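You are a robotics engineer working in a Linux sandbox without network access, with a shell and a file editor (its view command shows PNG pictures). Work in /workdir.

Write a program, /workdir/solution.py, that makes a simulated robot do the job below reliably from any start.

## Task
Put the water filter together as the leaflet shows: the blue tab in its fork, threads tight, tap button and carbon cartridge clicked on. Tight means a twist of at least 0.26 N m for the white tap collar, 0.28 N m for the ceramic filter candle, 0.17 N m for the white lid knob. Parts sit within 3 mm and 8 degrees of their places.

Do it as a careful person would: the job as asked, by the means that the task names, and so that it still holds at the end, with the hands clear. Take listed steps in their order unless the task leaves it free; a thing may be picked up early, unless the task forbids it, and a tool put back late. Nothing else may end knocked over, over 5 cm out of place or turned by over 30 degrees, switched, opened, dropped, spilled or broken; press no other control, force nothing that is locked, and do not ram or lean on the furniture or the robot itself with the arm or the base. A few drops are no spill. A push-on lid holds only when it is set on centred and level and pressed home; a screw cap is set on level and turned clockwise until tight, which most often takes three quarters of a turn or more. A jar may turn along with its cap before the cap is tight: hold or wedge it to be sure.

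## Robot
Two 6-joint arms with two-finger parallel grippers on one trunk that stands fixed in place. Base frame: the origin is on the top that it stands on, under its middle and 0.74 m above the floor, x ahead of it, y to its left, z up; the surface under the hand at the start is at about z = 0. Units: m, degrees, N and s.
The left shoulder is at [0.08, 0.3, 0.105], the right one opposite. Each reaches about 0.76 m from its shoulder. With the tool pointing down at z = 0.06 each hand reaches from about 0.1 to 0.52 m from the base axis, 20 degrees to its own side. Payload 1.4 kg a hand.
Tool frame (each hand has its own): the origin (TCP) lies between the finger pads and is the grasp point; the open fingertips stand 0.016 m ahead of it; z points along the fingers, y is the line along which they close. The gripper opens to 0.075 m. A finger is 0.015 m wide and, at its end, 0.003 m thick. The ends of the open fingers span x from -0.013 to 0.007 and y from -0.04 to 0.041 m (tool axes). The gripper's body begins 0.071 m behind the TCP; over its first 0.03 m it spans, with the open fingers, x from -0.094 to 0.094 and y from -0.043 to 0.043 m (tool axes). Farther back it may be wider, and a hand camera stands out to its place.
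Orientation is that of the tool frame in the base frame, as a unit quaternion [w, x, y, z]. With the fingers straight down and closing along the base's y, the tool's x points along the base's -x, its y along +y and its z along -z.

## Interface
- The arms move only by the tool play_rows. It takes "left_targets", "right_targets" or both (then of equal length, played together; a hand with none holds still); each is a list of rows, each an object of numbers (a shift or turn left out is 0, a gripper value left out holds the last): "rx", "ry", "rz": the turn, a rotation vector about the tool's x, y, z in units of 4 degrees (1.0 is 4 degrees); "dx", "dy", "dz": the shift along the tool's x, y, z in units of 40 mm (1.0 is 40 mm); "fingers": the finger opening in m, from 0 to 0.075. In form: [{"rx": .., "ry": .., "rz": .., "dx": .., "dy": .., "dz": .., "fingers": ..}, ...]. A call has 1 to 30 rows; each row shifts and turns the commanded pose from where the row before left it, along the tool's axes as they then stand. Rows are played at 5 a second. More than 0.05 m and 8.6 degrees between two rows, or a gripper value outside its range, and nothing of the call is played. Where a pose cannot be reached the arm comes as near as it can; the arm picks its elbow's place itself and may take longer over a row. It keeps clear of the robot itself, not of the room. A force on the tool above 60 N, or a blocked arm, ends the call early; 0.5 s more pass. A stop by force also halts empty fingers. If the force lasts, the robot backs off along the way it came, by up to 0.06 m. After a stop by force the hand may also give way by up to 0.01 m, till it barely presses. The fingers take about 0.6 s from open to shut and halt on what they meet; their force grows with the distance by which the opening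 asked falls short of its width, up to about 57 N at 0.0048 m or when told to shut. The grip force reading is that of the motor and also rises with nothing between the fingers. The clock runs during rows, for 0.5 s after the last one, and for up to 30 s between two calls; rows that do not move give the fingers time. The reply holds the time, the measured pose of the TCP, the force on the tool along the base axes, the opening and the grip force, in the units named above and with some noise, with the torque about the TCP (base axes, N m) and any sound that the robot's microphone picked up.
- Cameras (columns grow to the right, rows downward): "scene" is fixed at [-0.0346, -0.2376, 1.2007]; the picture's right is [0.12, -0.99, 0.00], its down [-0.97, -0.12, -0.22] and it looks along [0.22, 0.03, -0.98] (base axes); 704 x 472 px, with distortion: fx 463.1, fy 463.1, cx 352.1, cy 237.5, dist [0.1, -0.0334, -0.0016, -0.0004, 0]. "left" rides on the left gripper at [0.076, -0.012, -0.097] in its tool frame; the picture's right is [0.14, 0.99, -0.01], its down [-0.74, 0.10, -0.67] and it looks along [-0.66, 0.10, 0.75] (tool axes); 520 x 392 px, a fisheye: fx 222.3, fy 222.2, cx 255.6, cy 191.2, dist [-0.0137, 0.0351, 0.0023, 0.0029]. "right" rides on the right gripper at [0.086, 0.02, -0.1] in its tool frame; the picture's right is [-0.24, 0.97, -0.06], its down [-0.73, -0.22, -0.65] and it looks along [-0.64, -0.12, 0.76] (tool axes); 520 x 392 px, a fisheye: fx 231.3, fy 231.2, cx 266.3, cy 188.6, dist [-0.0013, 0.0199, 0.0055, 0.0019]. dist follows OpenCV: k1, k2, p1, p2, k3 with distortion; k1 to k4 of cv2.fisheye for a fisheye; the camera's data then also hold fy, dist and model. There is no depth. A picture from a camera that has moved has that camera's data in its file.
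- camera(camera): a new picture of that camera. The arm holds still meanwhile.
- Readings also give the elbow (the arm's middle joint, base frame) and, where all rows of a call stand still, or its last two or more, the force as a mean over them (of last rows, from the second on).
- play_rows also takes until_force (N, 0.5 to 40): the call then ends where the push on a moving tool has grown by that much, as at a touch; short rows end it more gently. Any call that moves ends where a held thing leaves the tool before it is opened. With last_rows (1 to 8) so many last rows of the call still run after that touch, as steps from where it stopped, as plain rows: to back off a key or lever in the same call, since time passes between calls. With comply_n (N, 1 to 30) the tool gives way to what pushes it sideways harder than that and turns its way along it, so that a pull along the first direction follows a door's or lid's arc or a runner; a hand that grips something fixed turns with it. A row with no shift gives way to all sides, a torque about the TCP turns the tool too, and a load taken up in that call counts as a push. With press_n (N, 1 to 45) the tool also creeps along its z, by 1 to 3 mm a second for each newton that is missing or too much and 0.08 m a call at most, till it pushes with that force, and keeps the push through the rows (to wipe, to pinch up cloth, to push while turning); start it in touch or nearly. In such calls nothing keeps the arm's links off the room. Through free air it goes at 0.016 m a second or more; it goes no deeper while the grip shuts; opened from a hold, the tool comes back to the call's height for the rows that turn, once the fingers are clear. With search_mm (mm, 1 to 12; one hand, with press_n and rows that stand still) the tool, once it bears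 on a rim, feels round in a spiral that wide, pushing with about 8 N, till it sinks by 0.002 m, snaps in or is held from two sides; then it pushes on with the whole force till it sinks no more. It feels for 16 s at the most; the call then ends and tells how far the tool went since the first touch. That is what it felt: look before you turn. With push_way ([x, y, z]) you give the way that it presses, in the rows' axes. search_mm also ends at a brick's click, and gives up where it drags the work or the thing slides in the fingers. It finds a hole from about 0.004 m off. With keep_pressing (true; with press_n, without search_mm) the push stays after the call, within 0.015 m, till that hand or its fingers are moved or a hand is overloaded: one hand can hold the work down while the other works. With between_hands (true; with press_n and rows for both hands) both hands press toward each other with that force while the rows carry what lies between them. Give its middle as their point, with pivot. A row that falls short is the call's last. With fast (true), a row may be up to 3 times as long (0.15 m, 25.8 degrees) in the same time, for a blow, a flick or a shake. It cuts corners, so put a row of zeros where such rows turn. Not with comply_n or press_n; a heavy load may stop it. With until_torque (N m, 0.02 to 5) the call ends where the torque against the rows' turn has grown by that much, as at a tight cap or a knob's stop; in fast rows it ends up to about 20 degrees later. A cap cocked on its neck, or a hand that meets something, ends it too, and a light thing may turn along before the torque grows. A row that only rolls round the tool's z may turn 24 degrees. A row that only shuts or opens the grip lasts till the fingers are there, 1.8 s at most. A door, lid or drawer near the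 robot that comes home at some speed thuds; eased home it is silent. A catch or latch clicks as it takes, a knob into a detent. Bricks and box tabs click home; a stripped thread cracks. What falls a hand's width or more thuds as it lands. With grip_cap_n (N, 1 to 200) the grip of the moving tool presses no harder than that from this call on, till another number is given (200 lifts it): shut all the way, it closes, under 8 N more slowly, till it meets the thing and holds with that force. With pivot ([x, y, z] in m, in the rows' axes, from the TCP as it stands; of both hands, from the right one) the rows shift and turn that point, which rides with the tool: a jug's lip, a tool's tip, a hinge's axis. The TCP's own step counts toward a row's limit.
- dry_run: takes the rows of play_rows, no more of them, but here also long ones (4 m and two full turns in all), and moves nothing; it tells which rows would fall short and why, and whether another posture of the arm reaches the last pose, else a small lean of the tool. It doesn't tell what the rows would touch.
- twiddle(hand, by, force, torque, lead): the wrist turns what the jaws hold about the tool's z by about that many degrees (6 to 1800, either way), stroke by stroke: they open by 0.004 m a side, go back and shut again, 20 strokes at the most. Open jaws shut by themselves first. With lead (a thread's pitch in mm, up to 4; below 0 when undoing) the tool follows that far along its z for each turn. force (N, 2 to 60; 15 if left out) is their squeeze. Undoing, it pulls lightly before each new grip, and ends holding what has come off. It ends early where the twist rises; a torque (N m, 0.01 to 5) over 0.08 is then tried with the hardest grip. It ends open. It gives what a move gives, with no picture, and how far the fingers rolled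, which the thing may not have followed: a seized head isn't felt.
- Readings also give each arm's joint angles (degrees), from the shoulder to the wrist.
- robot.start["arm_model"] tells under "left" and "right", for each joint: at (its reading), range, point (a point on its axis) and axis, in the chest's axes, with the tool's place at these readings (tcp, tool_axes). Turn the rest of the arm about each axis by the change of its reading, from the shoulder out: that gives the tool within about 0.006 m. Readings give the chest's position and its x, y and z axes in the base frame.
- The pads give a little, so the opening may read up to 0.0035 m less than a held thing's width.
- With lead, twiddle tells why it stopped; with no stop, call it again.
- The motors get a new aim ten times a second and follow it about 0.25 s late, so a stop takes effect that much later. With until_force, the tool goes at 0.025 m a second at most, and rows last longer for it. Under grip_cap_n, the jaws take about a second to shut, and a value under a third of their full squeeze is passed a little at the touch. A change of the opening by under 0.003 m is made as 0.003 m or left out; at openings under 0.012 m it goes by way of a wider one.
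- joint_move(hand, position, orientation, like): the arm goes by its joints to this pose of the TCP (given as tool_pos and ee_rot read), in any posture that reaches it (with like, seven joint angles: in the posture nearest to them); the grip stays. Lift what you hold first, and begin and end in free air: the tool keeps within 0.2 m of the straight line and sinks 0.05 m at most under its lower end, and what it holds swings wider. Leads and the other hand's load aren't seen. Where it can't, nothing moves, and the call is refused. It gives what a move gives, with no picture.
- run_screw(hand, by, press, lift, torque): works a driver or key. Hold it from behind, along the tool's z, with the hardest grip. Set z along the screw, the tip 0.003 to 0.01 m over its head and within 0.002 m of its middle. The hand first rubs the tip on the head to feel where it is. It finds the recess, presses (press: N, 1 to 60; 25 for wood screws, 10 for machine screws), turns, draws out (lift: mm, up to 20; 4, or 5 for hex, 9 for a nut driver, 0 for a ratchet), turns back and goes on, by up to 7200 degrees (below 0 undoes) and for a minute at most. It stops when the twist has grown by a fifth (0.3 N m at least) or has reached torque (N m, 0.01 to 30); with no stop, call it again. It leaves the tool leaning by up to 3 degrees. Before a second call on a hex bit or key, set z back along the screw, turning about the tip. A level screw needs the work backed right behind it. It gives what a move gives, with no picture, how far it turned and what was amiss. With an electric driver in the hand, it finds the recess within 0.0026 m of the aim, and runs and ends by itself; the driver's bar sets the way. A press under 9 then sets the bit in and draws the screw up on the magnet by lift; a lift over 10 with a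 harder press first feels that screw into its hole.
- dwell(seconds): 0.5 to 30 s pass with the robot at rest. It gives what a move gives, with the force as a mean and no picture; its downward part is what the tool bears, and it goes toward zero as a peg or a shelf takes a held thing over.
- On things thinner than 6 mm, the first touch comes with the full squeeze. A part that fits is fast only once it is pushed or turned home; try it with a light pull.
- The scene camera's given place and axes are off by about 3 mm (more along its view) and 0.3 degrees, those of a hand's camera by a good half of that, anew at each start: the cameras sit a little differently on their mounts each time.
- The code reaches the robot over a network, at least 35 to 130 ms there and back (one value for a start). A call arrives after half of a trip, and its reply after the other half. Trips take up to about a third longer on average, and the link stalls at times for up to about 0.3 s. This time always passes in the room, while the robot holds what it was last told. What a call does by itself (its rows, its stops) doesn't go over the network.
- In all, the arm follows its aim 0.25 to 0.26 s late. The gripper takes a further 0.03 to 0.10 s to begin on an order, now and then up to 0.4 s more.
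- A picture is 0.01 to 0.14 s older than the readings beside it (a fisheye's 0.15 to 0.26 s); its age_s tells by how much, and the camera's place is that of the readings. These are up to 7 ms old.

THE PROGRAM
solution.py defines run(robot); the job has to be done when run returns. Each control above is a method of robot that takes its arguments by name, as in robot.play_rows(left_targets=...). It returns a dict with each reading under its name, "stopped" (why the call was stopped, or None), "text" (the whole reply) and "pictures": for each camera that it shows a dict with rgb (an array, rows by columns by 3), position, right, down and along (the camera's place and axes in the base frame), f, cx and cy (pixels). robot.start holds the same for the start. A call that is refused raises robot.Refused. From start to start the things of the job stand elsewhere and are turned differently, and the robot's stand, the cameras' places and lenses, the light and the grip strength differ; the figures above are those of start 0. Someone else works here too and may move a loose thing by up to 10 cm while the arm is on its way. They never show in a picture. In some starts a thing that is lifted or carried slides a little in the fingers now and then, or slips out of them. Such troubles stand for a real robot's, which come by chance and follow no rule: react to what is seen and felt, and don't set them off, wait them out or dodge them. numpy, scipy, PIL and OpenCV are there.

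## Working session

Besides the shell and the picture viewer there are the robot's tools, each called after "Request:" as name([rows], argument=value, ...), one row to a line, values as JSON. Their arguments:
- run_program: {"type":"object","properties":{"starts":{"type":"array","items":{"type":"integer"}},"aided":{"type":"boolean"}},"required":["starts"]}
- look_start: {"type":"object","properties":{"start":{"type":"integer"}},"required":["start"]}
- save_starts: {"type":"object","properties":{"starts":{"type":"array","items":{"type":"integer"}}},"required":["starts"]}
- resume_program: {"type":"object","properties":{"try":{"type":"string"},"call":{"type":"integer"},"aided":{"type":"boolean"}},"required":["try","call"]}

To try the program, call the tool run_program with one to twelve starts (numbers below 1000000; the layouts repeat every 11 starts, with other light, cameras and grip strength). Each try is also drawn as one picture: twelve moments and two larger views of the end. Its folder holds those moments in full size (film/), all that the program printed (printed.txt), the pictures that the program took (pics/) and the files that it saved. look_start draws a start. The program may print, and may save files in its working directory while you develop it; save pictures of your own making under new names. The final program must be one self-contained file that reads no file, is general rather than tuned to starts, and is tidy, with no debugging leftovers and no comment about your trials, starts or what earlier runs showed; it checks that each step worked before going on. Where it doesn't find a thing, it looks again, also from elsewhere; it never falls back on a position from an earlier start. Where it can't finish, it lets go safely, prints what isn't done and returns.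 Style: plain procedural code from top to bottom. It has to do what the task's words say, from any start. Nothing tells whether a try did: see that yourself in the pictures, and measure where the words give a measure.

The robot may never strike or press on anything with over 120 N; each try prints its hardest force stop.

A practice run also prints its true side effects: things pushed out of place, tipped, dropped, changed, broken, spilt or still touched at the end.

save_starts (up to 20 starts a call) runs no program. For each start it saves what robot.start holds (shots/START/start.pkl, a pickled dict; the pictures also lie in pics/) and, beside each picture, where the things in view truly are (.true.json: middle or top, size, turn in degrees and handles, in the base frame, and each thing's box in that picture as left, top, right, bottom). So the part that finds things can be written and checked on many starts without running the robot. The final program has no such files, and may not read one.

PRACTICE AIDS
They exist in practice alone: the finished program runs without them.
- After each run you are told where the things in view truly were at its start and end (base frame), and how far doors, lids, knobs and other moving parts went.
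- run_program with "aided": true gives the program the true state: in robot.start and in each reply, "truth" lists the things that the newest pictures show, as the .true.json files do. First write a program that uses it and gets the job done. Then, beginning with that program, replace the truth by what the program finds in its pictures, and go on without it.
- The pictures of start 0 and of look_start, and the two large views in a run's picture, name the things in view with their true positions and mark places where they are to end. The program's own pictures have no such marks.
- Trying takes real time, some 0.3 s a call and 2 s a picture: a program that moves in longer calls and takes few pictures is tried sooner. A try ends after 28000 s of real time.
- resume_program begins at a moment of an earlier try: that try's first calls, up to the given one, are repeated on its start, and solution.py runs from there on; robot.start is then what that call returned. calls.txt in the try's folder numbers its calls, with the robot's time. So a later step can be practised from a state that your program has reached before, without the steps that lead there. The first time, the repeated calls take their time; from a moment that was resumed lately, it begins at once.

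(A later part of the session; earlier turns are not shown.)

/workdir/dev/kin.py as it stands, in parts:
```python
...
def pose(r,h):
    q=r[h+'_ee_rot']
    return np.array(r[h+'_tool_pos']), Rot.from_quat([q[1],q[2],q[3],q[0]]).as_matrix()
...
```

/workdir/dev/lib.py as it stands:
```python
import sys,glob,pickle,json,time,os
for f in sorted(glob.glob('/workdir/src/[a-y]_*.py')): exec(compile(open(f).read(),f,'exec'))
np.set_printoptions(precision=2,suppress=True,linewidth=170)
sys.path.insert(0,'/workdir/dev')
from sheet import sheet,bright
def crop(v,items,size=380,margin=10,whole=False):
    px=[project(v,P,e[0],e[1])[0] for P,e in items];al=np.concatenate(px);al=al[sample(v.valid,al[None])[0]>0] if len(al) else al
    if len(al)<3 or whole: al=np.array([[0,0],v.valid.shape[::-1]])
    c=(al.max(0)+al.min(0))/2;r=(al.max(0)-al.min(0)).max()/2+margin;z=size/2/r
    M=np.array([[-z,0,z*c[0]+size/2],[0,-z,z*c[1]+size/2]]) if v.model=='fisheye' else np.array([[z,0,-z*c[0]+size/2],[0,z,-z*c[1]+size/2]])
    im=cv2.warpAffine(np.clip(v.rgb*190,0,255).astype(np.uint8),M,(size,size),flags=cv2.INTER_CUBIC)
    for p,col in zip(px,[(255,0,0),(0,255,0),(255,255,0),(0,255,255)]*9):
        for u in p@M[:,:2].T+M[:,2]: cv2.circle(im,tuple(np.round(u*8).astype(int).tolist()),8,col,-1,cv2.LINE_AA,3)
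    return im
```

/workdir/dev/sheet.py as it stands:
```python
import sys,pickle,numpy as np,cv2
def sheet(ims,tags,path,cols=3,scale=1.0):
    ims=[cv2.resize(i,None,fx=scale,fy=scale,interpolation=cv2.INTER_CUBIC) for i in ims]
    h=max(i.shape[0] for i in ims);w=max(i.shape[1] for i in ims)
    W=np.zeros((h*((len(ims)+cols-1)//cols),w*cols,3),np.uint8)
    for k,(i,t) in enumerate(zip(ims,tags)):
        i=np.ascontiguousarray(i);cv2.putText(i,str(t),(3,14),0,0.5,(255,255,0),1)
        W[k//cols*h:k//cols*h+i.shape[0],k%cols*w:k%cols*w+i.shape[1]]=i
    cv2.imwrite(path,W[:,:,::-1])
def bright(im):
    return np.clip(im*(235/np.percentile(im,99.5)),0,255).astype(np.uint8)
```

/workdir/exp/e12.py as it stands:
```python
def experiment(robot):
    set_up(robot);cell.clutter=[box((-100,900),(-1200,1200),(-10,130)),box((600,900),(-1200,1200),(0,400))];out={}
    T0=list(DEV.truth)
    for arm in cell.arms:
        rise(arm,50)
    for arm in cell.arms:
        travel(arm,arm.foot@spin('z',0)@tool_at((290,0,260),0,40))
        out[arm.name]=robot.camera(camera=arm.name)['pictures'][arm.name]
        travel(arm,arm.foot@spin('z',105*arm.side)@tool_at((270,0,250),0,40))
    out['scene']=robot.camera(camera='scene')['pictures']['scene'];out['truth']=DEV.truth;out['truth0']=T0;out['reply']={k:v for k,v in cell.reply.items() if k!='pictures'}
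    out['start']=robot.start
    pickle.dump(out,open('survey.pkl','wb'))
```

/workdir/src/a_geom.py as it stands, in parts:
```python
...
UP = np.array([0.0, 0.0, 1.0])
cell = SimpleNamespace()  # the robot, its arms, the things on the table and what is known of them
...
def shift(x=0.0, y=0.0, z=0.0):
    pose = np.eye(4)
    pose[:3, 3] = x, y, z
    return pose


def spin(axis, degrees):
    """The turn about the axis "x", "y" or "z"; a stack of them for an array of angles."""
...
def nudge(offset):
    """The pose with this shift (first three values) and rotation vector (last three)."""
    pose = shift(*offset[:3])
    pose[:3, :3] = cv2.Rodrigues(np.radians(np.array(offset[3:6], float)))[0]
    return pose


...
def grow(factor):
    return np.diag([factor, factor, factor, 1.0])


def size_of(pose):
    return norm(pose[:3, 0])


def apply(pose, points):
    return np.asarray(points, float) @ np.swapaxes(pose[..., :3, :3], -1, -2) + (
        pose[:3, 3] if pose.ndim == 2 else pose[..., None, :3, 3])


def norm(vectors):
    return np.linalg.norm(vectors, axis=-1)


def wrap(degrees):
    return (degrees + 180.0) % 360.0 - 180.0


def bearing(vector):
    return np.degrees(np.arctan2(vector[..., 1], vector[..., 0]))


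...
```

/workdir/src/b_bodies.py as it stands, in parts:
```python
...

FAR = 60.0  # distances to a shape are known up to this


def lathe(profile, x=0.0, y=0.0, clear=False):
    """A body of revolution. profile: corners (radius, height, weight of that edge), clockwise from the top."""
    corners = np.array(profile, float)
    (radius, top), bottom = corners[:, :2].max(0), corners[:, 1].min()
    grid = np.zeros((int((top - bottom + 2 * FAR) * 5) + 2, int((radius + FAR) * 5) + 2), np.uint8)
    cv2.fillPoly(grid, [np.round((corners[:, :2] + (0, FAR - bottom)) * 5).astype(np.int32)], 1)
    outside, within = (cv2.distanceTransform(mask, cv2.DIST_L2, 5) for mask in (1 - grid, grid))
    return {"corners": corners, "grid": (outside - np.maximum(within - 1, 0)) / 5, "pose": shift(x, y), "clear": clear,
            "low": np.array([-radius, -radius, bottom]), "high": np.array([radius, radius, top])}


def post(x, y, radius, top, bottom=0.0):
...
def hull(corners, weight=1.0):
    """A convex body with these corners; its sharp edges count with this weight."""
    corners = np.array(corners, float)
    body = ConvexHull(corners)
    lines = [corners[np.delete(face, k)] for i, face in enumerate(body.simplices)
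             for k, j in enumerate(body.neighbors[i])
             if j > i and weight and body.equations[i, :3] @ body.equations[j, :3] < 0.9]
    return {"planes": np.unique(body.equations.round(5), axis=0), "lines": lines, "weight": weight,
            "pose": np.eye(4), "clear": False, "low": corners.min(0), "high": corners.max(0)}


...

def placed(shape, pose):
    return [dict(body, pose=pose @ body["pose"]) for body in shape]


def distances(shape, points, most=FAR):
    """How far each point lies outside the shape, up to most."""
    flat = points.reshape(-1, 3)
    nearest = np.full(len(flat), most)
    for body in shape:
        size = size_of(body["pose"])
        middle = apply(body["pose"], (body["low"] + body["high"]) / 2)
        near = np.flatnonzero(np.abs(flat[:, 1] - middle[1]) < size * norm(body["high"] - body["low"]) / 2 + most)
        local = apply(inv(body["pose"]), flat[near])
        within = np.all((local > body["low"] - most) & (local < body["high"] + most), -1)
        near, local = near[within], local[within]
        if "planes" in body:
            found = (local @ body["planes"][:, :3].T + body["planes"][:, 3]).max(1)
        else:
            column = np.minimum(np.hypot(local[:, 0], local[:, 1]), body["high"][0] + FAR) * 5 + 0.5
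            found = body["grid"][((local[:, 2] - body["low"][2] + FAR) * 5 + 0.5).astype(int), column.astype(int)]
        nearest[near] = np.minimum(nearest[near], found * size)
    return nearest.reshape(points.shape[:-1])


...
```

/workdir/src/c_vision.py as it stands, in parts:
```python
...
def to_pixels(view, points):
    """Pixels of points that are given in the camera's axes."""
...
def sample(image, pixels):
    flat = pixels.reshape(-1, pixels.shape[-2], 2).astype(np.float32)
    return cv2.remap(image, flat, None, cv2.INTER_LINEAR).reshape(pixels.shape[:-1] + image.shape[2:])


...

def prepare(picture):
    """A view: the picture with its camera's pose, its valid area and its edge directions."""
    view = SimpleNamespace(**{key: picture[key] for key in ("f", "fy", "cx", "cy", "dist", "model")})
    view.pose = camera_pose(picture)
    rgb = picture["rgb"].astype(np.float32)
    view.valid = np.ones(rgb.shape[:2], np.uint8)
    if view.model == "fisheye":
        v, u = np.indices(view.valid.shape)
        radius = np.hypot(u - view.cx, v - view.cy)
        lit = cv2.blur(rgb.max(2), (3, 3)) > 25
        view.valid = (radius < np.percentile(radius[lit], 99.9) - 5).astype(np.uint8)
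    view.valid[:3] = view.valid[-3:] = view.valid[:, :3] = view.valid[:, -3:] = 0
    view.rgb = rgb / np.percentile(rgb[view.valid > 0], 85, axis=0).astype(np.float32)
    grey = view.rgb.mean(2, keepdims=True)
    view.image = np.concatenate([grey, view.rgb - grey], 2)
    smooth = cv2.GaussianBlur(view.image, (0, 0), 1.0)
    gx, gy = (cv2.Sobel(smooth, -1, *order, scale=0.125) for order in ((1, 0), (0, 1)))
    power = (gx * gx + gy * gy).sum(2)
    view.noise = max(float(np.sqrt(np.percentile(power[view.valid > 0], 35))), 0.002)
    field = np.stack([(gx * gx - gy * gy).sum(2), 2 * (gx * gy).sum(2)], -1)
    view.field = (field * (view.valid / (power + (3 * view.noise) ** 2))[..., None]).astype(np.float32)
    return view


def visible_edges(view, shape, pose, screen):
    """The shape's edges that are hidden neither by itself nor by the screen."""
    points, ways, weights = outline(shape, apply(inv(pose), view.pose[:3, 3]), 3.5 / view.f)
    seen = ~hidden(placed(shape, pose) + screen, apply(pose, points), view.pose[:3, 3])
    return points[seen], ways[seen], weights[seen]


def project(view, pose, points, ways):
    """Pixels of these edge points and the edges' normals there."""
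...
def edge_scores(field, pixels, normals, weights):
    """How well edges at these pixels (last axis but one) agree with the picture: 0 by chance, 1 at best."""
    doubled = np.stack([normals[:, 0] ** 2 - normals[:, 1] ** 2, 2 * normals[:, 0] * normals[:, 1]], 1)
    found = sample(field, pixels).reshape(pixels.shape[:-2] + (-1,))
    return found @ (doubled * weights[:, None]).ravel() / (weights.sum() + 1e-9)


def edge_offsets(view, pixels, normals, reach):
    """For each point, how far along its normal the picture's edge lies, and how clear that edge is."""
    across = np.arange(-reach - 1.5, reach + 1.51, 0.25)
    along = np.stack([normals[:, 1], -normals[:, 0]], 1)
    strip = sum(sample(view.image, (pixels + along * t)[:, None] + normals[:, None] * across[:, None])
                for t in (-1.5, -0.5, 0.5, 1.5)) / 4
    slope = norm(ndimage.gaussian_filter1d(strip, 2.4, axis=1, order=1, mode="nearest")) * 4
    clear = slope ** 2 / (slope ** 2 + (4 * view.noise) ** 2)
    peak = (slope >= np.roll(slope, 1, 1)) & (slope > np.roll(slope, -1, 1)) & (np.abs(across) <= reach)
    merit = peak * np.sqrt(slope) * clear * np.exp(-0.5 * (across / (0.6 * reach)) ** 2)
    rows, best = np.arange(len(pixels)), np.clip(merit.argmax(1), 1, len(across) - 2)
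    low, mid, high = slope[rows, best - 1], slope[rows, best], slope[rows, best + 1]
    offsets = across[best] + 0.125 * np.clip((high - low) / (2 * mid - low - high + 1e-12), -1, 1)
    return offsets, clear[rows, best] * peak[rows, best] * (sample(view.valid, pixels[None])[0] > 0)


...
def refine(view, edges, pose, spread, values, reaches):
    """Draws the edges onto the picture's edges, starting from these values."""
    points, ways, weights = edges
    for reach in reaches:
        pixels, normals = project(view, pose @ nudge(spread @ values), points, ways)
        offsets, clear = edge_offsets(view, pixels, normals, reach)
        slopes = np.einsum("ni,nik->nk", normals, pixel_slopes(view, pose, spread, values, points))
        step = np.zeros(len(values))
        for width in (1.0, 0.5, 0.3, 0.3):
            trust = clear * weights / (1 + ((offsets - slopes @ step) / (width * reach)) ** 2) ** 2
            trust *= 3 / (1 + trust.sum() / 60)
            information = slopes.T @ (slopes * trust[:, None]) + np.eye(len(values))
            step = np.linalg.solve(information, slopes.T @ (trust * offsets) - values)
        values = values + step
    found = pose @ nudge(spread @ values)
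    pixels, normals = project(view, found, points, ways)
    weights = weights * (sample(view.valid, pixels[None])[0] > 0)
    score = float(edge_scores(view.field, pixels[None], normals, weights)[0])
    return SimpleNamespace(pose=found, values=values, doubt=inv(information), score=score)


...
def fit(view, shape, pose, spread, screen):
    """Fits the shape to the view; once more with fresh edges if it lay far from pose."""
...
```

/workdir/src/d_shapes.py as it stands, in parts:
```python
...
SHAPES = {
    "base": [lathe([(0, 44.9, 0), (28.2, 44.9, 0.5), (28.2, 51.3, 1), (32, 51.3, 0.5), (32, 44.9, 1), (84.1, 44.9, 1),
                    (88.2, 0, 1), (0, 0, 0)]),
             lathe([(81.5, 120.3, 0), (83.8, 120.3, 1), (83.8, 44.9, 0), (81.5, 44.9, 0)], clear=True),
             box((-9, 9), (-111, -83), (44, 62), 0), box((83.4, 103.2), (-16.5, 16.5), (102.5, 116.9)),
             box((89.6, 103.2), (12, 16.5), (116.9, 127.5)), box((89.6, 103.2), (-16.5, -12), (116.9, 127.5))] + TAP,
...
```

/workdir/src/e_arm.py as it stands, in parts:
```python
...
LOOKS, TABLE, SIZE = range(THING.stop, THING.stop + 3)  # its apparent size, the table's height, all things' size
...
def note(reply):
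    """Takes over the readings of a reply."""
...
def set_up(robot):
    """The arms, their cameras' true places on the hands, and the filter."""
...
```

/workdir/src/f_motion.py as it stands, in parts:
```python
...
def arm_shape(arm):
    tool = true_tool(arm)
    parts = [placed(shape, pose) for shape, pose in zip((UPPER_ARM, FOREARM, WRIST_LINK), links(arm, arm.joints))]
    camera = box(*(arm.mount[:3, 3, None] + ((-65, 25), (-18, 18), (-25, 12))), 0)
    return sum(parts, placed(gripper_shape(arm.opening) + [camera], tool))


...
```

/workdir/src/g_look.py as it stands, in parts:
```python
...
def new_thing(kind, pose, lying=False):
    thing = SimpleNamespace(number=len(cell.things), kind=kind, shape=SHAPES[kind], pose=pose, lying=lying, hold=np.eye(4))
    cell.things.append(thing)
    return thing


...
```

```bash
cd /workdir; python3 - <<'E'
import re
p='src/b_bodies.py';s=open(p).read()
s=s.replace('''    return {"corners": corners, "grid": (outside - np.maximum(within - 1, 0)) / 5, "pose": shift(x, y), "clear": clear,
            "low": np.array([-radius, -radius, bottom]), "high": np.array([radius, radius, top])}
''','''    return {"corners": corners, "grid": (outside - np.maximum(within - 1, 0)) / 5, "pose": shift(x, y), "clear": clear,
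            "low": np.array([-radius, -radius, bottom]), "high": np.array([radius, radius, top]),
            "points": np.concatenate([circle(r, z, 20) for r, z, _ in corners])}
''')
s=s.replace('''def lathe(profile''','''def circle(radius, height, count):
    angles = np.arange(count) * 2 * np.pi / count
    return np.stack([radius * np.cos(angles), radius * np.sin(angles), np.full(count, float(height))], 1)


def lathe(profile''',1)
s=s.replace('''"lines": lines, "weight": weight,
''','''"lines": lines, "weight": weight, "points": corners,
''')
s=s.replace('''        if "planes" in body:
            found = (local @ body["planes"][:, :3].T + body["planes"][:, 3]).max(1)
''','''        if "planes" in body:
            found = (local @ body["planes"][:, :3].T + body["planes"][:, 3]).max(1)
        elif "map" in body:
            cells = ((local[:, :2] - body["low"][:2]) / PITCH + 0.5).astype(int).clip(0, np.array(body["map"].shape) - 1)
            found = np.maximum(body["map"][cells[:, 0], cells[:, 1]], local[:, 2] - body["high"][2])
''')
s=s.replace('''FAR = 60.0  # distances to a shape are known up to this
''','''FAR = 60.0  # distances to a shape are known up to this
PITCH = 2.0  # of the table's map
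MAP = np.stack(np.meshgrid(np.arange(-80, 800, PITCH), np.arange(-860, 920, PITCH), 0.0, indexing="ij"), -1)[:, :, 0]
''')
s=s.replace('''def placed(shape''','''def heap(area, height):
    """A body of this height that covers an area of the table's map."""
    return {"map": cv2.distanceTransform(np.uint8(~area), cv2.DIST_L2, 5) * PITCH, "pose": np.eye(4), "clear": True,
            "low": MAP[0, 0] - 20 * UP, "high": MAP[-1, -1] + height * UP}


def placed(shape''',1)
open(p,'w').write(s)
p='src/c_vision.py';s=open(p).read()
old=s[s.index('    smooth = cv2.GaussianBlur(view.image'):s.index('    return view\n')]
s=s.replace(old,'''    view.tone = np.concatenate([np.log(grey + 0.1), (view.rgb[..., :1] - view.rgb[..., 2:]) / (grey + 0.15),
                                view.image[..., 2:3] / (grey + 0.15)], 2)
    view.noise = max(float(np.sqrt(np.percentile(gradients(view.image)[0][view.valid > 0], 35))), 0.002)
    view.field = edge_field(view.image, view.valid, view.noise)
''')
s=s.replace('''def prepare(picture):
    """A view: the picture with its camera's pose, its valid area and its edge directions."""''','''def gradients(image):
    """The edges' power at each pixel, and that power as a vector at twice their angle."""
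    smooth = cv2.GaussianBlur(image, (0, 0), 1.0)
    gx, gy = (cv2.Sobel(smooth, -1, *order, scale=0.125) for order in ((1, 0), (0, 1)))
    return (gx * gx + gy * gy).sum(2), np.stack([(gx * gx - gy * gy).sum(2), 2 * (gx * gy).sum(2)], -1)


def edge_field(image, valid, noise):
    power, doubled = gradients(image)
    return (doubled * (valid / (power + (3 * noise) ** 2))[..., None]).astype(np.float32)


def prepare(picture):
    """A view: the picture with its camera's pose, its valid area, its colours and its edge directions."""''')
open(p,'w').write(s)
E
cat > src/h_scene.py <<'E'


# ---------------------------------------------------------------- finding the things on the table

# Colours against the table's: brightness, red against blue, green; and how far each may be off.
PLAIN = np.array([(-0.05, -0.02, 0.0), (0.25, 0.07, 0.04)])
WHITE = np.array([(0.2, 0.01, 0.0), (0.2, 0.07, 0.04)])
GREY = np.array([(-0.55, -0.1, 0.0), (0.28, 0.09, 0.04)])
MOTTLED = np.array([(-0.55, -0.03, 0.0), (0.6, 0.1, 0.04)])
BLACK = np.array([(-1.25, -0.14, 0.0), (0.3, 0.12, 0.05)])
HOLE = np.array([(-1.6, -0.2, 0.0), (0.55, 0.3, 0.12)])
BLUE = np.array([(-0.47, -0.98, -0.06), (0.3, 0.25, 0.12)])
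MESH = np.array([(-0.42, -0.46, -0.03), (0.4, 0.2, 0.06)])
GLASS = np.array([(-0.2, -0.2, 0.01), (0.2, 0.12, 0.05)])
RED = np.array([(-0.55, 0.42, -0.12), (0.3, 0.22, 0.07)])
CLAY = np.array([(0.1, 0.25, 0.02), (0.25, 0.09, 0.04)])
# For each kind: how many there are, the circles (radius, height) that show from above, and circles of colour.
MARKS = {
    "lid": (1, [(86.8, 10)], [(35, 18, BLUE), (72, 14, BLUE)]),
    "deck": (1, [(79.9, 18.4), (87, 10)], [(25, 18.4, WHITE), (65, 18.4, WHITE)]),
    "base": (1, [(84.1, 44.9), (32, 51.3), (83.8, 120.3)], [(82, 85, GLASS)]),
    "tank": (1, [(83.4, 116.4), (83.4, 0)], [(82, 58, GLASS)]),
    "sleeve": (3, [(22.9, 69), (20.2, 69)], [(7, 69, HOLE), (21.5, 69, MESH)]),
    "candle": (3, [], [(4, 37, CLAY), (14, 28, CLAY)]),
    "mineral": (1, [(27.3, 30.6), (12.4, 38)], [(20, 30.6, WHITE), (5, 39.3, WHITE)]),
    "carbon": (1, [(26.8, 28.4)], [(8, 29.6, MOTTLED), (19, 29.6, MOTTLED)]),
    "washer": (3, [(16.8, 3), (5.9, 3)], [(11.5, 4.5, BLACK), (1, 2, GREY), (24, 0, PLAIN)]),
    "seal": (1, [(14.9, 3), (10.8, 3)], [(12.8, 4.6, RED), (22, 0, PLAIN)]),
    "button": (1, [(13.4, 14.6)], [(2, 18, BLUE), (8, 17, BLUE), (28, 0, PLAIN)]),
    "collar": (1, [(15.8, 20.3), (5.2, 20.3)], [(11, 20.3, WHITE), (1, 20.3, HOLE)]),
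    "knob": (1, [(17.3, 24.8)], [(2, 28.5, WHITE), (11, 27, WHITE), (34, 0, PLAIN)]),
    "spindle": (1, [(9.3, 38)], [(0, 14, GREY), (0, 26, GREY), (5, 38, GREY), (0, 52, GREY), (19, 30, PLAIN)]),
}
LYING = shift(z=18.7) @ spin("y", 90) @ shift(z=-44)  # a candle on its side


def silhouette(view, shape, margin=2):
    """The pixels that the shape covers."""
    mask = np.zeros_like(view.valid)
    for body in shape:
        points = apply(inv(view.pose) @ body["pose"], body["points"])
        if points[:, 2].min() > 5:
            cv2.fillConvexPoly(mask, cv2.convexHull(to_pixels(view, points).clip(-999, 1999).astype(np.int32)), 1)
    return ndimage.binary_dilation(mask, iterations=margin)


def cover(view, shape):
    """Leaves out what the shape covers."""
    view.valid[silhouette(view, shape)] = 0
    view.field *= view.valid[..., None]


def from_above(view, image, height):
    """The image laid on the table's map, as if all in it were at this height."""
    height = 4 * round(height / 4)
    if height not in view.levels:
        view.levels[height] = to_pixels(view, apply(inv(view.pose), MAP + (height + cell.errors[TABLE]) * UP))
    return sample(image, view.levels[height])


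def misfit(view, colour):
    """For each pixel, how badly it agrees with the colour, from 0 to 1."""
    wrong = 1 - np.exp(-0.25 * (((view.tone - colour[0]) / colour[1]) ** 2).sum(2))
    return np.where(view.valid > 0, wrong, 0.6).astype(np.float32)


def ring_sums(image, radius, turns=0):
    """The image's mean on a circle round each place of the map; with turns, of edges that run along it."""
    count = int(radius / PITCH) + 3
    offsets = PITCH * (np.arange(-count, count + 1) + 1j * np.arange(-count, count + 1)[:, None])
    ring = np.exp(-0.5 * ((np.abs(offsets) - radius) / 1.2) ** 2)
    kernel = ring / ring.sum() * np.exp(1j * turns * np.angle(offsets))
    if not turns:
        return cv2.filter2D(image, -1, kernel.real)
    return cv2.filter2D(image[..., 0], -1, kernel.real) + cv2.filter2D(image[..., 1], -1, kernel.imag)


def likeness(view, kind, size):
    """For each place of the map, how much it looks like a thing of this kind."""
    _, rings, colours = MARKS[kind]
    total = 0
    for radius, height in rings:
        field = edge_field(from_above(view, view.image, height * size), from_above(view, view.valid, height * size), view.noise)
        total = total + ring_sums(field, radius * size, 2) / len(rings)
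    for radius, height, colour in colours:
        total = total + ring_sums(from_above(view, 1 - misfit(view, colour), height * size), radius * size) / len(colours)
    return total


def colour_match(view, kind, pose):
    """How well the colours agree with a thing of this kind at the pose, or at each of a stack; from 0 to 1."""
    marks = [(circle(radius, height, 12), colour) for radius, height, colour in MARKS[kind][2]]
    if kind == "candle":
        marks = [(np.concatenate([circle(radius, height, 4) for height in heights]), colour) for radius, heights, colour
                 in ((9, (23, 34, 45, 56, 65), CLAY), (6, (7, 85), WHITE))]
    if kind == "deck":
        marks.append((circle(5, 12, 4) + (99, 0, 0), BLUE))
    total = 0
    for points, colour in marks:
        pixels = to_pixels(view, apply(inv(view.pose) @ pose, points))
        wrong = 1 - np.exp(-0.25 * (((sample(view.tone, pixels) - colour[0]) / colour[1]) ** 2).sum(-1))
        total = total + np.where(sample(view.valid, pixels) > 0, 1 - wrong, 0.4).mean(-1) / len(marks)
    return total


def candidates(view, kind, size):
    """The places that look most like a thing of this kind: each its merit and pose."""
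    shape, alike, found = SHAPES[kind], likeness(view, kind, size), []
    best = alike.max()
    for _ in range(MARKS[kind][0] + 4):
        if alike.max() < best - 0.45:
            break
        place = MAP[np.unravel_index(alike.argmax(), alike.shape)]
        alike[norm(MAP - place) < 1.3 * shape[0]["high"][0] + 10] = -9
        poses = shift(*place + cell.errors[TABLE] * UP) @ spin("z", np.arange(0.0, 360.0, 5.0)) @ grow(size)
        spread = np.eye(6)[:, (0, 1, 5)] * (2.5, 2.5, 3)
        if kind == "candle":
            poses = poses @ LYING
            turn = colour_match(view, kind, poses).argmax()
            poses, spread = poses[[turn, turn - 36]], np.eye(6)[:, (1, 2, 3)] * (3, 6, 6)
        elif kind == "deck":
            poses = poses[[colour_match(view, kind, poses).argmax()]]
        elif kind == "base":
            scores = [refine(view, visible_edges(view, shape[2:], pose, []), pose, spread, np.zeros(3), ()).score for pose in poses]
            poses = poses[np.argsort(scores)[-3:]]
        else:
            poses, spread = poses[:1], spread[:, :2]
        fitted = max((fit(view, shape, pose, spread, []) for pose in poses), key=lambda fitted: fitted.score)
        found.append((fitted.score, colour_match(view, kind, fitted.pose), fitted.pose))
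    return found


def size_seen(view):
    """The size of the parts against their shapes, from the large round ones."""
    sizes = np.arange(0.82, 1.13, 0.015)
    return sizes[np.argmax([sum(likeness(view, kind, size).max() for kind in ("lid", "tank")) for size in sizes])]
E
cat > dev/scn.py <<'E'
exec(open('/workdir/dev/lib.py').read())
NAMES={'filter base':'base','red tap seal':'seal','tap spindle':'spindle','mineral stone cartridge':'mineral','candle deck':'deck','black rubber washer':'washer','blue mesh sleeve':'sleeve','clear upper tank':'tank','blue filter lid':'lid','white tap collar':'collar','blue tap button':'button','black carbon cartridge':'carbon','ceramic filter candle':'candle','white lid knob':'knob'}
def truths(T):
    b=[t for t in T if t['name']=='filter base'][0];s=b['size'][1]/0.226;z0=b['foot_top_z'][0]*1000
    return s,[(NAMES[t['name']],shift(t['centre'][0]*1000,t['centre'][1]*1000,z0)@spin('z',t['yaw'])@grow(s)@{'base':shift(-8,26),'deck':shift(-12,0)}.get(NAMES[t['name']],np.eye(4))) for t in T if t['name'] in NAMES]
def load(n):
    S=pickle.load(open(f'/workdir/runs/022_start{n}/survey.pkl','rb'));set_up(SimpleNamespace(start=S['start']));return S
E
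cat > /tmp/t1.py <<'E'
exec(open('/workdir/dev/scn.py').read())
for n in map(int,sys.argv[1:]):
    S=load(n);s,T=truths(S['truth']);note(S['reply']);v=prepare(S['scene']);v.levels={}
    cover(v,arm_shape(cell.arms[0])+arm_shape(cell.arms[1]))
    t=time.time();size=size_seen(v);print('==',n,'size',round(size,3),round(s,3),round(time.time()-t,1))
    for k in MARKS:
        t=time.time();C=candidates(v,k,size);C.sort(key=lambda c:-c[0]-c[1])
        def tag(Q):
            m=[(norm(Q[:2,3]-q[:2,3]),kk,q) for kk,q in T];d,kk,q=min(m,key=lambda a:a[0])
            if d<16 and kk==k: return '*'+(f'{wrap(bearing(Q[:3,0])-bearing(q[:3,0])):.0f}d' if k in('base','deck') else '')
            return kk[:4] if d<30 else f'({Q[0,3]:.0f},{Q[1,3]:.0f})'
        print(k[:4],' '.join(f'{a:.2f}+{b:.2f}{tag(Q)}' for a,b,Q in C[:MARKS[k][0]+1]),f'{time.time()-t:.1f}s')
E
python3 /tmp/t1.py 0 3
```

```text
== 0 size 1.0 1.0 5.5
lid 0.77+0.89* 0.2s
deck 0.58+0.81*-0d 0.11+0.89(261,307) 0.6sTraceback (most recent call last):
  File "/tmp/t1.py", line 7, in <module>
    t=time.time();C=candidates(v,k,size);C.sort(key=lambda c:-c[0]-c[1])
                    ~~~~~~~~~~^^^^^^^^^^
  File "/workdir/src/h_scene.py", line 124, in candidates
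    scores = [refine(view, visible_edges(view, shape[2:], pose, []), pose, spread, np.zeros(3), ()).score for pose in poses]
              ~~~~~~^^^^^^^^^^^^^^^^^^^^^^^^^^^^^^^^^^^^^^^^^^^^^^^^^^^^^^^^^^^^^^^^^^^^^^^^^^^^^^^
  File "/workdir/src/c_vision.py", line 131, in refine
    return SimpleNamespace(pose=found, values=values, doubt=inv(information), score=score)
                                                                ^^^^^^^^^^^
UnboundLocalError: cannot access local variable 'information' where it is not associated with a value
```

```bash
cd /workdir; python3 - <<'E'
p='src/c_vision.py';s=open(p).read()
s=s.replace('''    found = pose @ nudge(spread @ values)
    pixels, normals = project(view, found, points, ways)
    weights = weights * (sample(view.valid, pixels[None])[0] > 0)
    score = float(edge_scores(view.field, pixels[None], normals, weights)[0])
    return SimpleNamespace(pose=found, values=values, doubt=inv(information), score=score)
''','''    found = pose @ nudge(spread @ values)
    return SimpleNamespace(pose=found, values=values, doubt=inv(information), score=agreement(view, edges, found))
''')
s=s.replace('''def edge_offsets(''','''def agreement(view, edges, pose):
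    """How well those of the edges that lie in the picture agree with it."""
    if not len(edges[0]):
        return 0.0
    pixels, normals = project(view, pose, *edges[:2])
    return float(edge_scores(view.field, pixels[None], normals, edges[2] * sample(view.valid, pixels[None])[0])[0])


def edge_offsets(''')
open(p,'w').write(s)
p='src/h_scene.py';s=open(p).read()
s=s.replace("refine(view, visible_edges(view, shape[2:], pose, []), pose, spread, np.zeros(3), ()).score for","agreement(view, visible_edges(view, shape[2:], pose, []), pose) for")
open(p,'w').write(s)
E
python3 /tmp/t1.py 0 3
```

```text
== 0 size 1.0 1.0 5.4
lid 0.77+0.89* 0.2s
deck 0.58+0.81*-0d 0.11+0.89(261,307) 0.5s
base 0.51+0.88*1d 0.30+0.93tank 1.1s
tank 0.64+0.91* 0.44+0.87base 0.3s
slee 0.87+0.75* 0.83+0.73* 0.2s
cand 0.52+0.81(306,-462) 0.42+0.80(392,-537) 0.24+0.58(374,-512) 0.23+0.45(250,-399) 0.6s
mine 0.68+0.88* 0.2s
carb 0.58+0.86* 0.67+0.62mine 0.3s
wash 0.87+0.91* 0.86+0.68* 0.72+0.54seal 0.3s
seal 0.69+0.94* 0.79+0.49wash 0.3s
butt 0.88+0.82* 0.71+0.87(501,-481) 0.2s
coll 0.77+0.84* 0.41+0.74(330,-200) 0.2s
knob 0.52+0.81mine 0.72+0.60coll 0.3s
spin 0.40+0.83* 0.22+0.65carb 0.3s
== 3 size 0.955 0.956 5.4
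lid 0.67+0.87* 0.2s
deck 0.67+0.93*-1d 0.3s
base 0.71+0.91*-0d 0.39+0.95tank 1.1s
tank 0.78+0.91* 0.64+0.87base 0.2s
slee 0.91+0.88* 0.84+0.85* 0.86+0.82* 0.3s
cand 0.47+0.89(197,4) 0.49+0.75(230,-179) 0.48+0.74(338,-125) 0.41+0.41(384,-714) 0.6s
mine 0.48+0.79(290,354) 0.45+0.81(263,-507) 0.4s
carb 0.63+0.80wash 0.43+0.92carb 0.3s
wash 0.91+0.88* 0.89+0.88* 0.73+0.53seal 0.3s
seal 0.69+0.94* 0.88+0.51wash 0.3s
butt 0.97+0.95* 0.67+0.90(603,327) 0.2s
coll 0.94+0.97* 0.63+0.74(340,-88) 0.2s
knob 0.97+0.87(288,344) 0.93+0.65coll 0.3s
spin 0.48+0.87* 0.73+0.38coll 0.3s
```

```bash
cd /workdir; python3 - <<'E'
p='src/h_scene.py';s=open(p).read()
a=s.index('# For each kind: how many');b=s.index('LYING =')
s=s[:a]+'''# For each kind: how many there are, the least agreement of its edges, its circles (radius, height) that show
# from above, and circles of colour. The kinds that are hardest to mistake come first.
MARKS = {
    "lid": (1, 0.4, [(86.8, 10)], [(35, 18, BLUE), (72, 14, BLUE)]),
    "deck": (1, 0.35, [(79.9, 18.4), (87, 10)], [(25, 18.4, WHITE), (65, 18.4, WHITE)]),
    "base": (1, 0.42, [(84.1, 44.9), (32, 51.3), (83.8, 120.3)], [(82, 85, GLASS)]),
    "tank": (1, 0.42, [(83.4, 116.4), (83.4, 0)], [(82, 58, GLASS)]),
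    "sleeve": (3, 0.5, [(22.9, 69), (20.2, 69)], [(7, 69, HOLE), (21.5, 69, MESH)]),
    "seal": (1, 0.45, [(14.9, 3), (10.8, 3)], [(12.8, 4.6, RED), (22, 0, PLAIN)]),
    "washer": (3, 0.6, [(16.8, 3), (5.9, 3)], [(11.5, 4.5, BLACK), (1, 2, GREY), (24, 0, PLAIN)]),
    "button": (1, 0.65, [(13.4, 14.6)], [(2, 18, BLUE), (8, 17, BLUE), (28, 0, PLAIN)]),
    "candle": (3, 0.3, [], [(4, 37, CLAY), (14, 28, CLAY)]),
    "collar": (1, 0.65, [(15.8, 20.3), (5.2, 20.3)], [(11, 20.3, WHITE), (1, 20.3, HOLE)]),
    "mineral": (1, 0.55, [(27.3, 30.6), (12.4, 38)], [(20, 30.6, WHITE), (5, 39.3, WHITE)]),
    "knob": (1, 0.6, [(17.3, 24.8)], [(2, 28.5, WHITE), (11, 27, WHITE), (34, 0, PLAIN)]),
    "carbon": (1, 0.25, [(26.8, 28.4)], [(8, 29.6, MOTTLED), (19, 29.6, MOTTLED)]),
    "spindle": (1, 0.25, [(9.3, 38)], [(0, 14, GREY), (0, 26, GREY), (5, 38, GREY), (0, 52, GREY), (19, 30, PLAIN)]),
}
'''+s[b:]
s=s.replace("_, rings, colours = MARKS[kind]","rings, colours = MARKS[kind][2:]").replace("in MARKS[kind][2]]","in MARKS[kind][3]]")
s+='''

def footprint(thing):
    return apply(thing.pose, (0, 0, 44 * thing.lying))[:2], (18 if thing.lying else thing.shape[0]["high"][0]) * size_of(thing.pose)


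def find_things(views):
    """Adds the things that are still missing and show in these views."""
    for thing in cell.things:
        for view in views:
            cover(view, [body for body in placed(thing.shape, thing.pose) if not body["clear"]])
    for kind, (count, least, _, _) in MARKS.items():
        found = [each for view in views for each in candidates(view, kind, cell.size)]
        found.sort(key=lambda each: -each[0] - each[1])
        if DEBUG: DEBUG(kind,found)
        for score, colour, pose in found:
            thing = SimpleNamespace(shape=SHAPES[kind], pose=pose, lying=kind == "candle")
            middle, radius = footprint(thing)
            apart = all(norm(middle - footprint(it)[0]) > 0.8 * (radius + footprint(it)[1]) for it in cell.things)
            if score > least and colour > 0.65 and apart and sum(it.kind == kind for it in cell.things) < count:
                new_thing(kind, pose, thing.lying)
                if DEBUG: DEBUG(kind,None,(score,colour,pose))
                for view in views:
                    cover(view, [body for body in placed(thing.shape, pose) if not body["clear"]])
'''
open(p,'w').write(s)
E
cat > /tmp/t2.py <<'E'
exec(open('/workdir/dev/scn.py').read())
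for n in map(int,sys.argv[1:]):
    S=load(n);s,T=truths(S['truth']);T+=truths(S['truth0'])[1];V=[]
    for reply,pic in((S['start'],S['start']['pictures']['scene']),(S['reply'],S['scene'])):
        note(reply);v=prepare(pic);v.levels={};cover(v,arm_shape(cell.arms[0])+arm_shape(cell.arms[1]));V.append(v)
    t=time.time();cell.size=size_seen(v);out=[];last={}
    def DEBUG(k,found,acc=None):
        if found is not None: last[k]=found;return
        Q=acc[2];c=apply(Q,(0,0,44*(k=='candle')))
        m=[(norm(c[:2]-q[:2,3]),kk,q) for kk,q in T];d,kk,q=min(m,key=lambda a:a[0])
        tag=f'*{d:.0f}'+(f'/{wrap(bearing(Q[:3,0])-bearing(q[:3,0])):.0f}d' if k in('base','deck') else '') if d<22 and kk==k else '' if k in('candle','knob') and d>22 else f'WRONG({Q[0,3]:.0f},{Q[1,3]:.0f})'
        out.append(f'{k[:3]}{acc[0]*100:.0f}+{acc[1]*100:.0f}{tag}')
    find_things(V)
    print('==',n,'size',round(cell.size,3),round(s,3),round(time.time()-t,1),' '.join(out))
    for k in MARKS:
        if sum(t.kind==k for t in cell.things)<MARKS[k][0]: print('  MISSING',k,[(round(a,2),round(float(b),2),Q[:2,3].round()) for a,b,Q in last[k][:4]],[q[:2,3] for kk,q in T if kk==k])
    im=cv2.resize(np.clip(V[1].rgb*200,0,255).astype(np.uint8),None,fx=2,fy=2,interpolation=cv2.INTER_CUBIC)
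    for t in cell.things:
        e=visible_edges(V[1],t.shape,t.pose,[]);px=project(V[1],t.pose,*e[:2])[0]
        for u in px: cv2.circle(im,tuple(np.round((u*2+.5)*8).astype(int).tolist()),6,(255,0,0),-1,cv2.LINE_AA,3)
        if t.kind in('knob','spindle','collar','mineral'): cv2.putText(im,t.kind[:3],tuple((px.max(0)*2).astype(int).tolist()),0,0.5,(255,255,0),1)
    cv2.imwrite(f'/tmp/scene{n}.png',im[:,:,::-1]);pickle.dump((cell.things,cell.size),open(f'/tmp/things{n}.pkl','wb'))
E
export OMP_NUM_THREADS=1; python3 /tmp/t2.py 0 1 2 3 4 5 > /tmp/o1 2>&1 & python3 /tmp/t2.py 6 7 8 9 10 > /tmp/o2 2>&1; wait; cat /tmp/o1 /tmp/o2
```

```text
== 0 size 1.0 1.0 16.9 lid93+76*7 dec58+81*12/-0d bas50+88*10/1d tan64+91*8 sle85+84*12 sle87+75*9 sle83+74*13 sea70+93*11 was89+89*11 was87+71*9 was84+72*8 but89+83*9 can52+82 can41+86 col77+84*8 min68+88*7 kno82+89 car58+86*6 spi42+84*7
  MISSING candle [(0.52, 0.82, array([ 306., -461.])), (0.52, 0.81, array([ 306., -462.])), (0.41, 0.86, array([ 310., -577.])), (0.42, 0.8, array([ 392., -537.]))] []
== 1 size 0.985 1.0 16.6 lid81+95*3 dec69+85*2/-0d bas67+86*2/-0d tan69+91*2 sle91+88*3 sle88+83*5 sle83+80*3 sea79+94*6 was93+93*4 was94+89*3 was95+83*1 but93+97*2 can67+90 can71+79 can65+66 col91+87*2 min85+94*1 kno97+92 car72+81WRONG(716,-25) spi37+82*1
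== 2 size 0.895 0.898 15.5 lid81+92*4 dec72+89*6/0d bas74+65*3/0d tan72+83*3 sle94+77*5 sle87+81*2 sle92+73*7 sea76+91*5 was91+92*6 was92+87*5 was93+84*6 but97+97*4 can61+86 can61+81 can48+82 col92+75*4 min77+85*6 kno97+88 car55+82WRONG(332,-402) spi57+80*9
== 3 size 0.955 0.956 16.1 lid67+87*5 dec67+93*6/-1d bas72+92*4/-0d tan78+91*5 sle91+91*4 sle84+88*5 sle84+85*6 sea69+94*5 was91+88*6 was89+88*6 but97+95*5 can63+83 can49+75 can48+74*7 col94+97*5 min88+82*5 kno97+86 car69+85WRONG(713,-16) spi48+87*6
  MISSING washer [(0.91, 0.88, array([339., 152.])), (0.9, 0.88, array([339., 152.])), (0.89, 0.88, array([ 311., -306.])), (0.89, 0.88, array([ 311., -306.]))] [array([337., 147.]), array([ 132., -417.]), array([ 308., -311.]), array([337., 147.]), array([ 308., -311.])]
== 4 size 0.955 0.96 17.4 lid81+84*5 dec63+97*3/-1d bas74+79*4/0d tan70+94*4 sle87+91*5 sle85+82*4 sle86+72*4 sea86+90*5 was93+87*3 was91+89*4 was85+86*3 but97+92*4 can73+98 can72+77 can33+78 col94+73*4 min86+79*4 kno97+93 car56+86WRONG(639,63) spi42+78*5
== 5 size 0.865 0.885 17.8 lid82+86*4 dec65+97*2/0d bas62+87*5/-1d tan74+88*5 sle93+94*5 sle85+93*5 sle86+90*4 sea83+91*6 was95+91*7 was95+90*6 was94+85*6 but92+91*5 can71+77 can58+72 col86+97*5 min92+88*6 kno93+96 car65+82WRONG(199,-262) spi46+83*8
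  MISSING candle [(0.71, 0.77, array([ 216., -102.])), (0.58, 0.72, array([547., 105.])), (0.6, 0.6, array([547., 105.])), (0.37, 0.6, array([523., 212.]))] []
== 6 size 0.97 0.969 15.8 lid78+90*9 dec60+94*13/0d bas59+89*9/0d tan68+92*10 sle83+89*9 sle87+75*10 sle79+81*8 sea81+94*9 was94+91*9 was91+88*9 was90+85*10 but94+94*9 can57+83 can44+91 can54+81 col79+89*10 min72+81*10 car53+83WRONG(623,-77) spi41+95*9
  MISSING knob [(0.42, 0.84, array([ 210., -574.])), (0.41, 0.83, array([ 581., -654.])), (0.37, 0.87, array([ 580., -653.])), (0.46, 0.76, array([ 210., -577.]))] []
== 7 size 0.955 0.978 16.9 lid79+90*8 dec62+85*4/0d bas62+75*7/-1d tan64+93*4 sle83+86*5 sle83+83*5 sle85+79*5 sea81+93*4 was93+88*7 was91+89*5 was87+87*3 but96+96*6 can71+91 can69+79 col90+89*5 min87+89*7 kno94+96 car48+93WRONG(257,595) spi26+88*8
  MISSING candle [(0.71, 0.91, array([ 214., -112.])), (0.69, 0.79, array([203., -53.])), (0.23, 0.67, array([ 215., -130.])), (0.23, 0.67, array([208., -69.]))] []
== 8 size 0.88 0.894 15.6 lid81+86*9 dec69+79*12/-0d bas68+84*8/0d tan75+85*10 sle87+80*12 sle90+76*6 sle82+73*13 sea68+95*13 was91+93*10 was91+90*12 was89+89*12 but94+86*6 can62+85 can61+80 can47+71 col94+83*6 min85+85*7 kno96+87 car61+75WRONG(703,-2) spi45+89*14
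== 9 size 0.955 0.969 17.3 lid82+89*11 dec68+90*12/-1d bas64+80*10/-0d tan68+93*10 sle84+88*10 sle93+77*5 sle82+75*14 sea77+90*12 was94+92*10 was93+92*9 was93+91*10 but96+96*8 can54+76 can48+79*17 can54+73 col94+93*7 min87+92*7 kno94+93 car61+94WRONG(164,595) spi38+83*12
== 10 size 0.94 0.947 17.5 lid79+73*1 dec78+92*2/-0d bas48+73WRONG(443,494) tan67+66WRONG(372,257) sle91+83*4 sle90+71*3 was94+82*3 was92+82*2 was88+65*2 but87+87*1 can72+92 can63+85*3 can42+89 col84+65*1 min75+85*1 kno86+90 car54+85WRONG(545,-569) spi34+69*13
  MISSING sleeve [(0.91, 0.83, array([155.,  13.])), (0.9, 0.8, array([156.,  13.])), (0.9, 0.71, array([145., 487.]))] [array([146., 378.]), array([154.,   9.]), array([143., 485.]), array([146., 378.]), array([154.,   9.]), array([143., 485.])]
  MISSING seal [(0.84, 0.62, array([ 389., -249.])), (0.79, 0.62, array([ 390., -247.])), (0.85, 0.46, array([147., -46.])), (0.83, 0.47, array([264., 125.]))] [array([481., 260.]), array([481., 260.])]
```

```bash
cd /workdir; python3 - <<'E'
import cv2,numpy as np,sys
sys.path.insert(0,'dev');from sheet import sheet
ims=[cv2.imread(f'/tmp/scene{n}.png')[:,:,::-1] for n in (5,7,10,6)]
sheet(ims,[5,7,10,6],'/tmp/m.png',cols=2,scale=0.7)
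E
```

```text
(no output)
```

View /tmp/m.png

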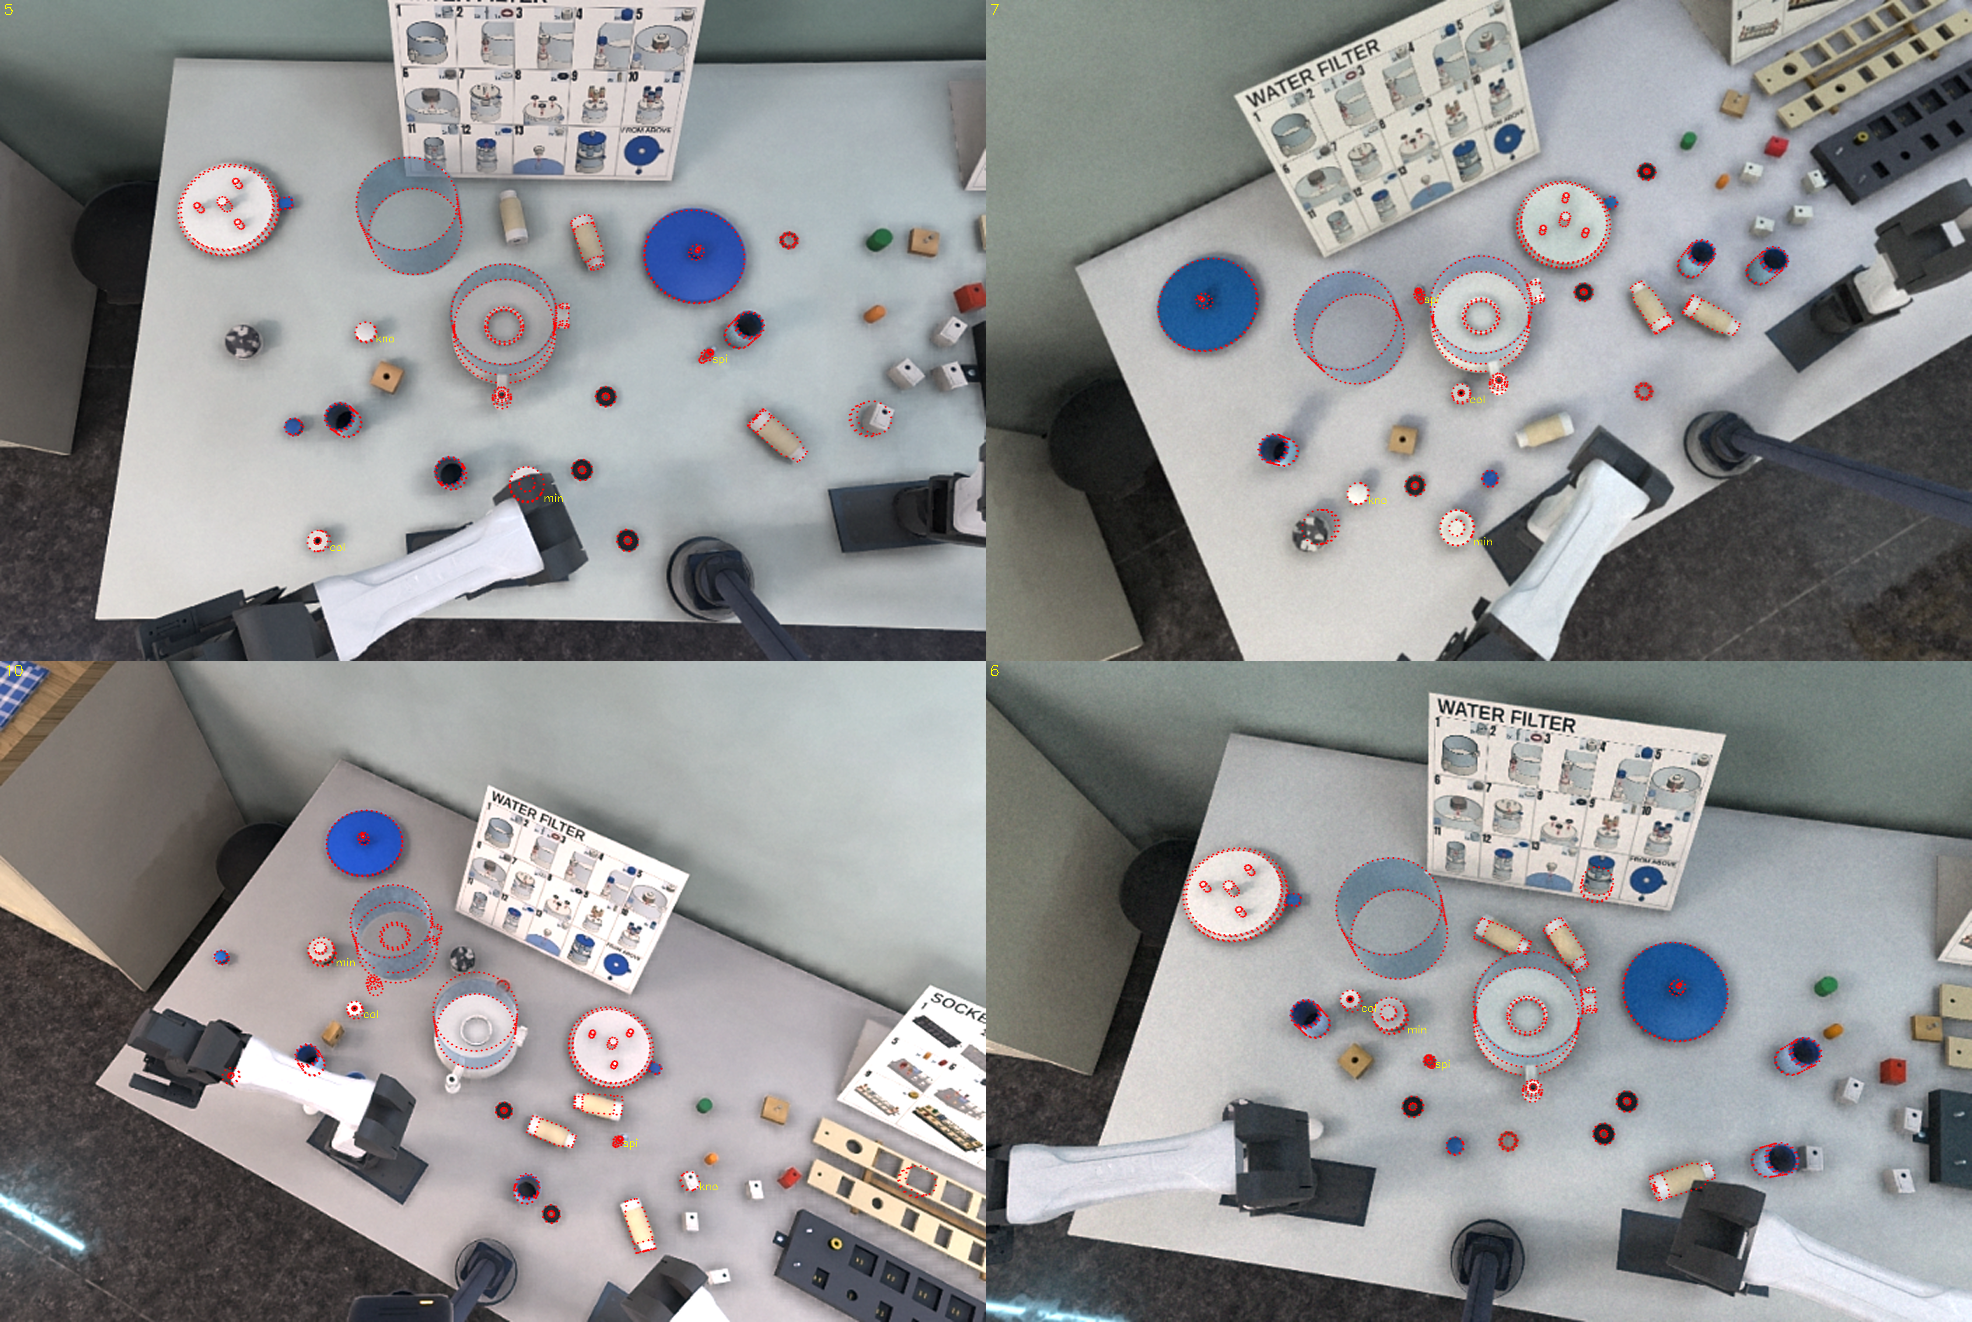

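```bash
cd /workdir; cat > /tmp/t3.py <<'E'
exec(open('/workdir/dev/scn.py').read())
ims=[];tags=[]
for n in range(11):
    S=load(n);s,T=truths(S['truth']);v=prepare(S['scene']);things,size=pickle.load(open(f'/tmp/things{n}.pkl','rb'))
    off=np.median([[t for t in things if t.kind==k][0].pose[:2,3]-q[:2,3] for k,q in T if k in('lid','deck','button')],0)
    q=shift(*off)@[q for k,q in T if k=='carbon'][0]
    e=visible_edges(v,SHAPES['carbon'],q,[]);ims.append(crop(v,[(q,e)],size=250,margin=8));tags.append(f'{n} {agreement(v,e,q):.2f}')
sheet(ims,tags,'/tmp/m.png',cols=6)
E
python3 /tmp/t3.py
```

```text
(no output)
```

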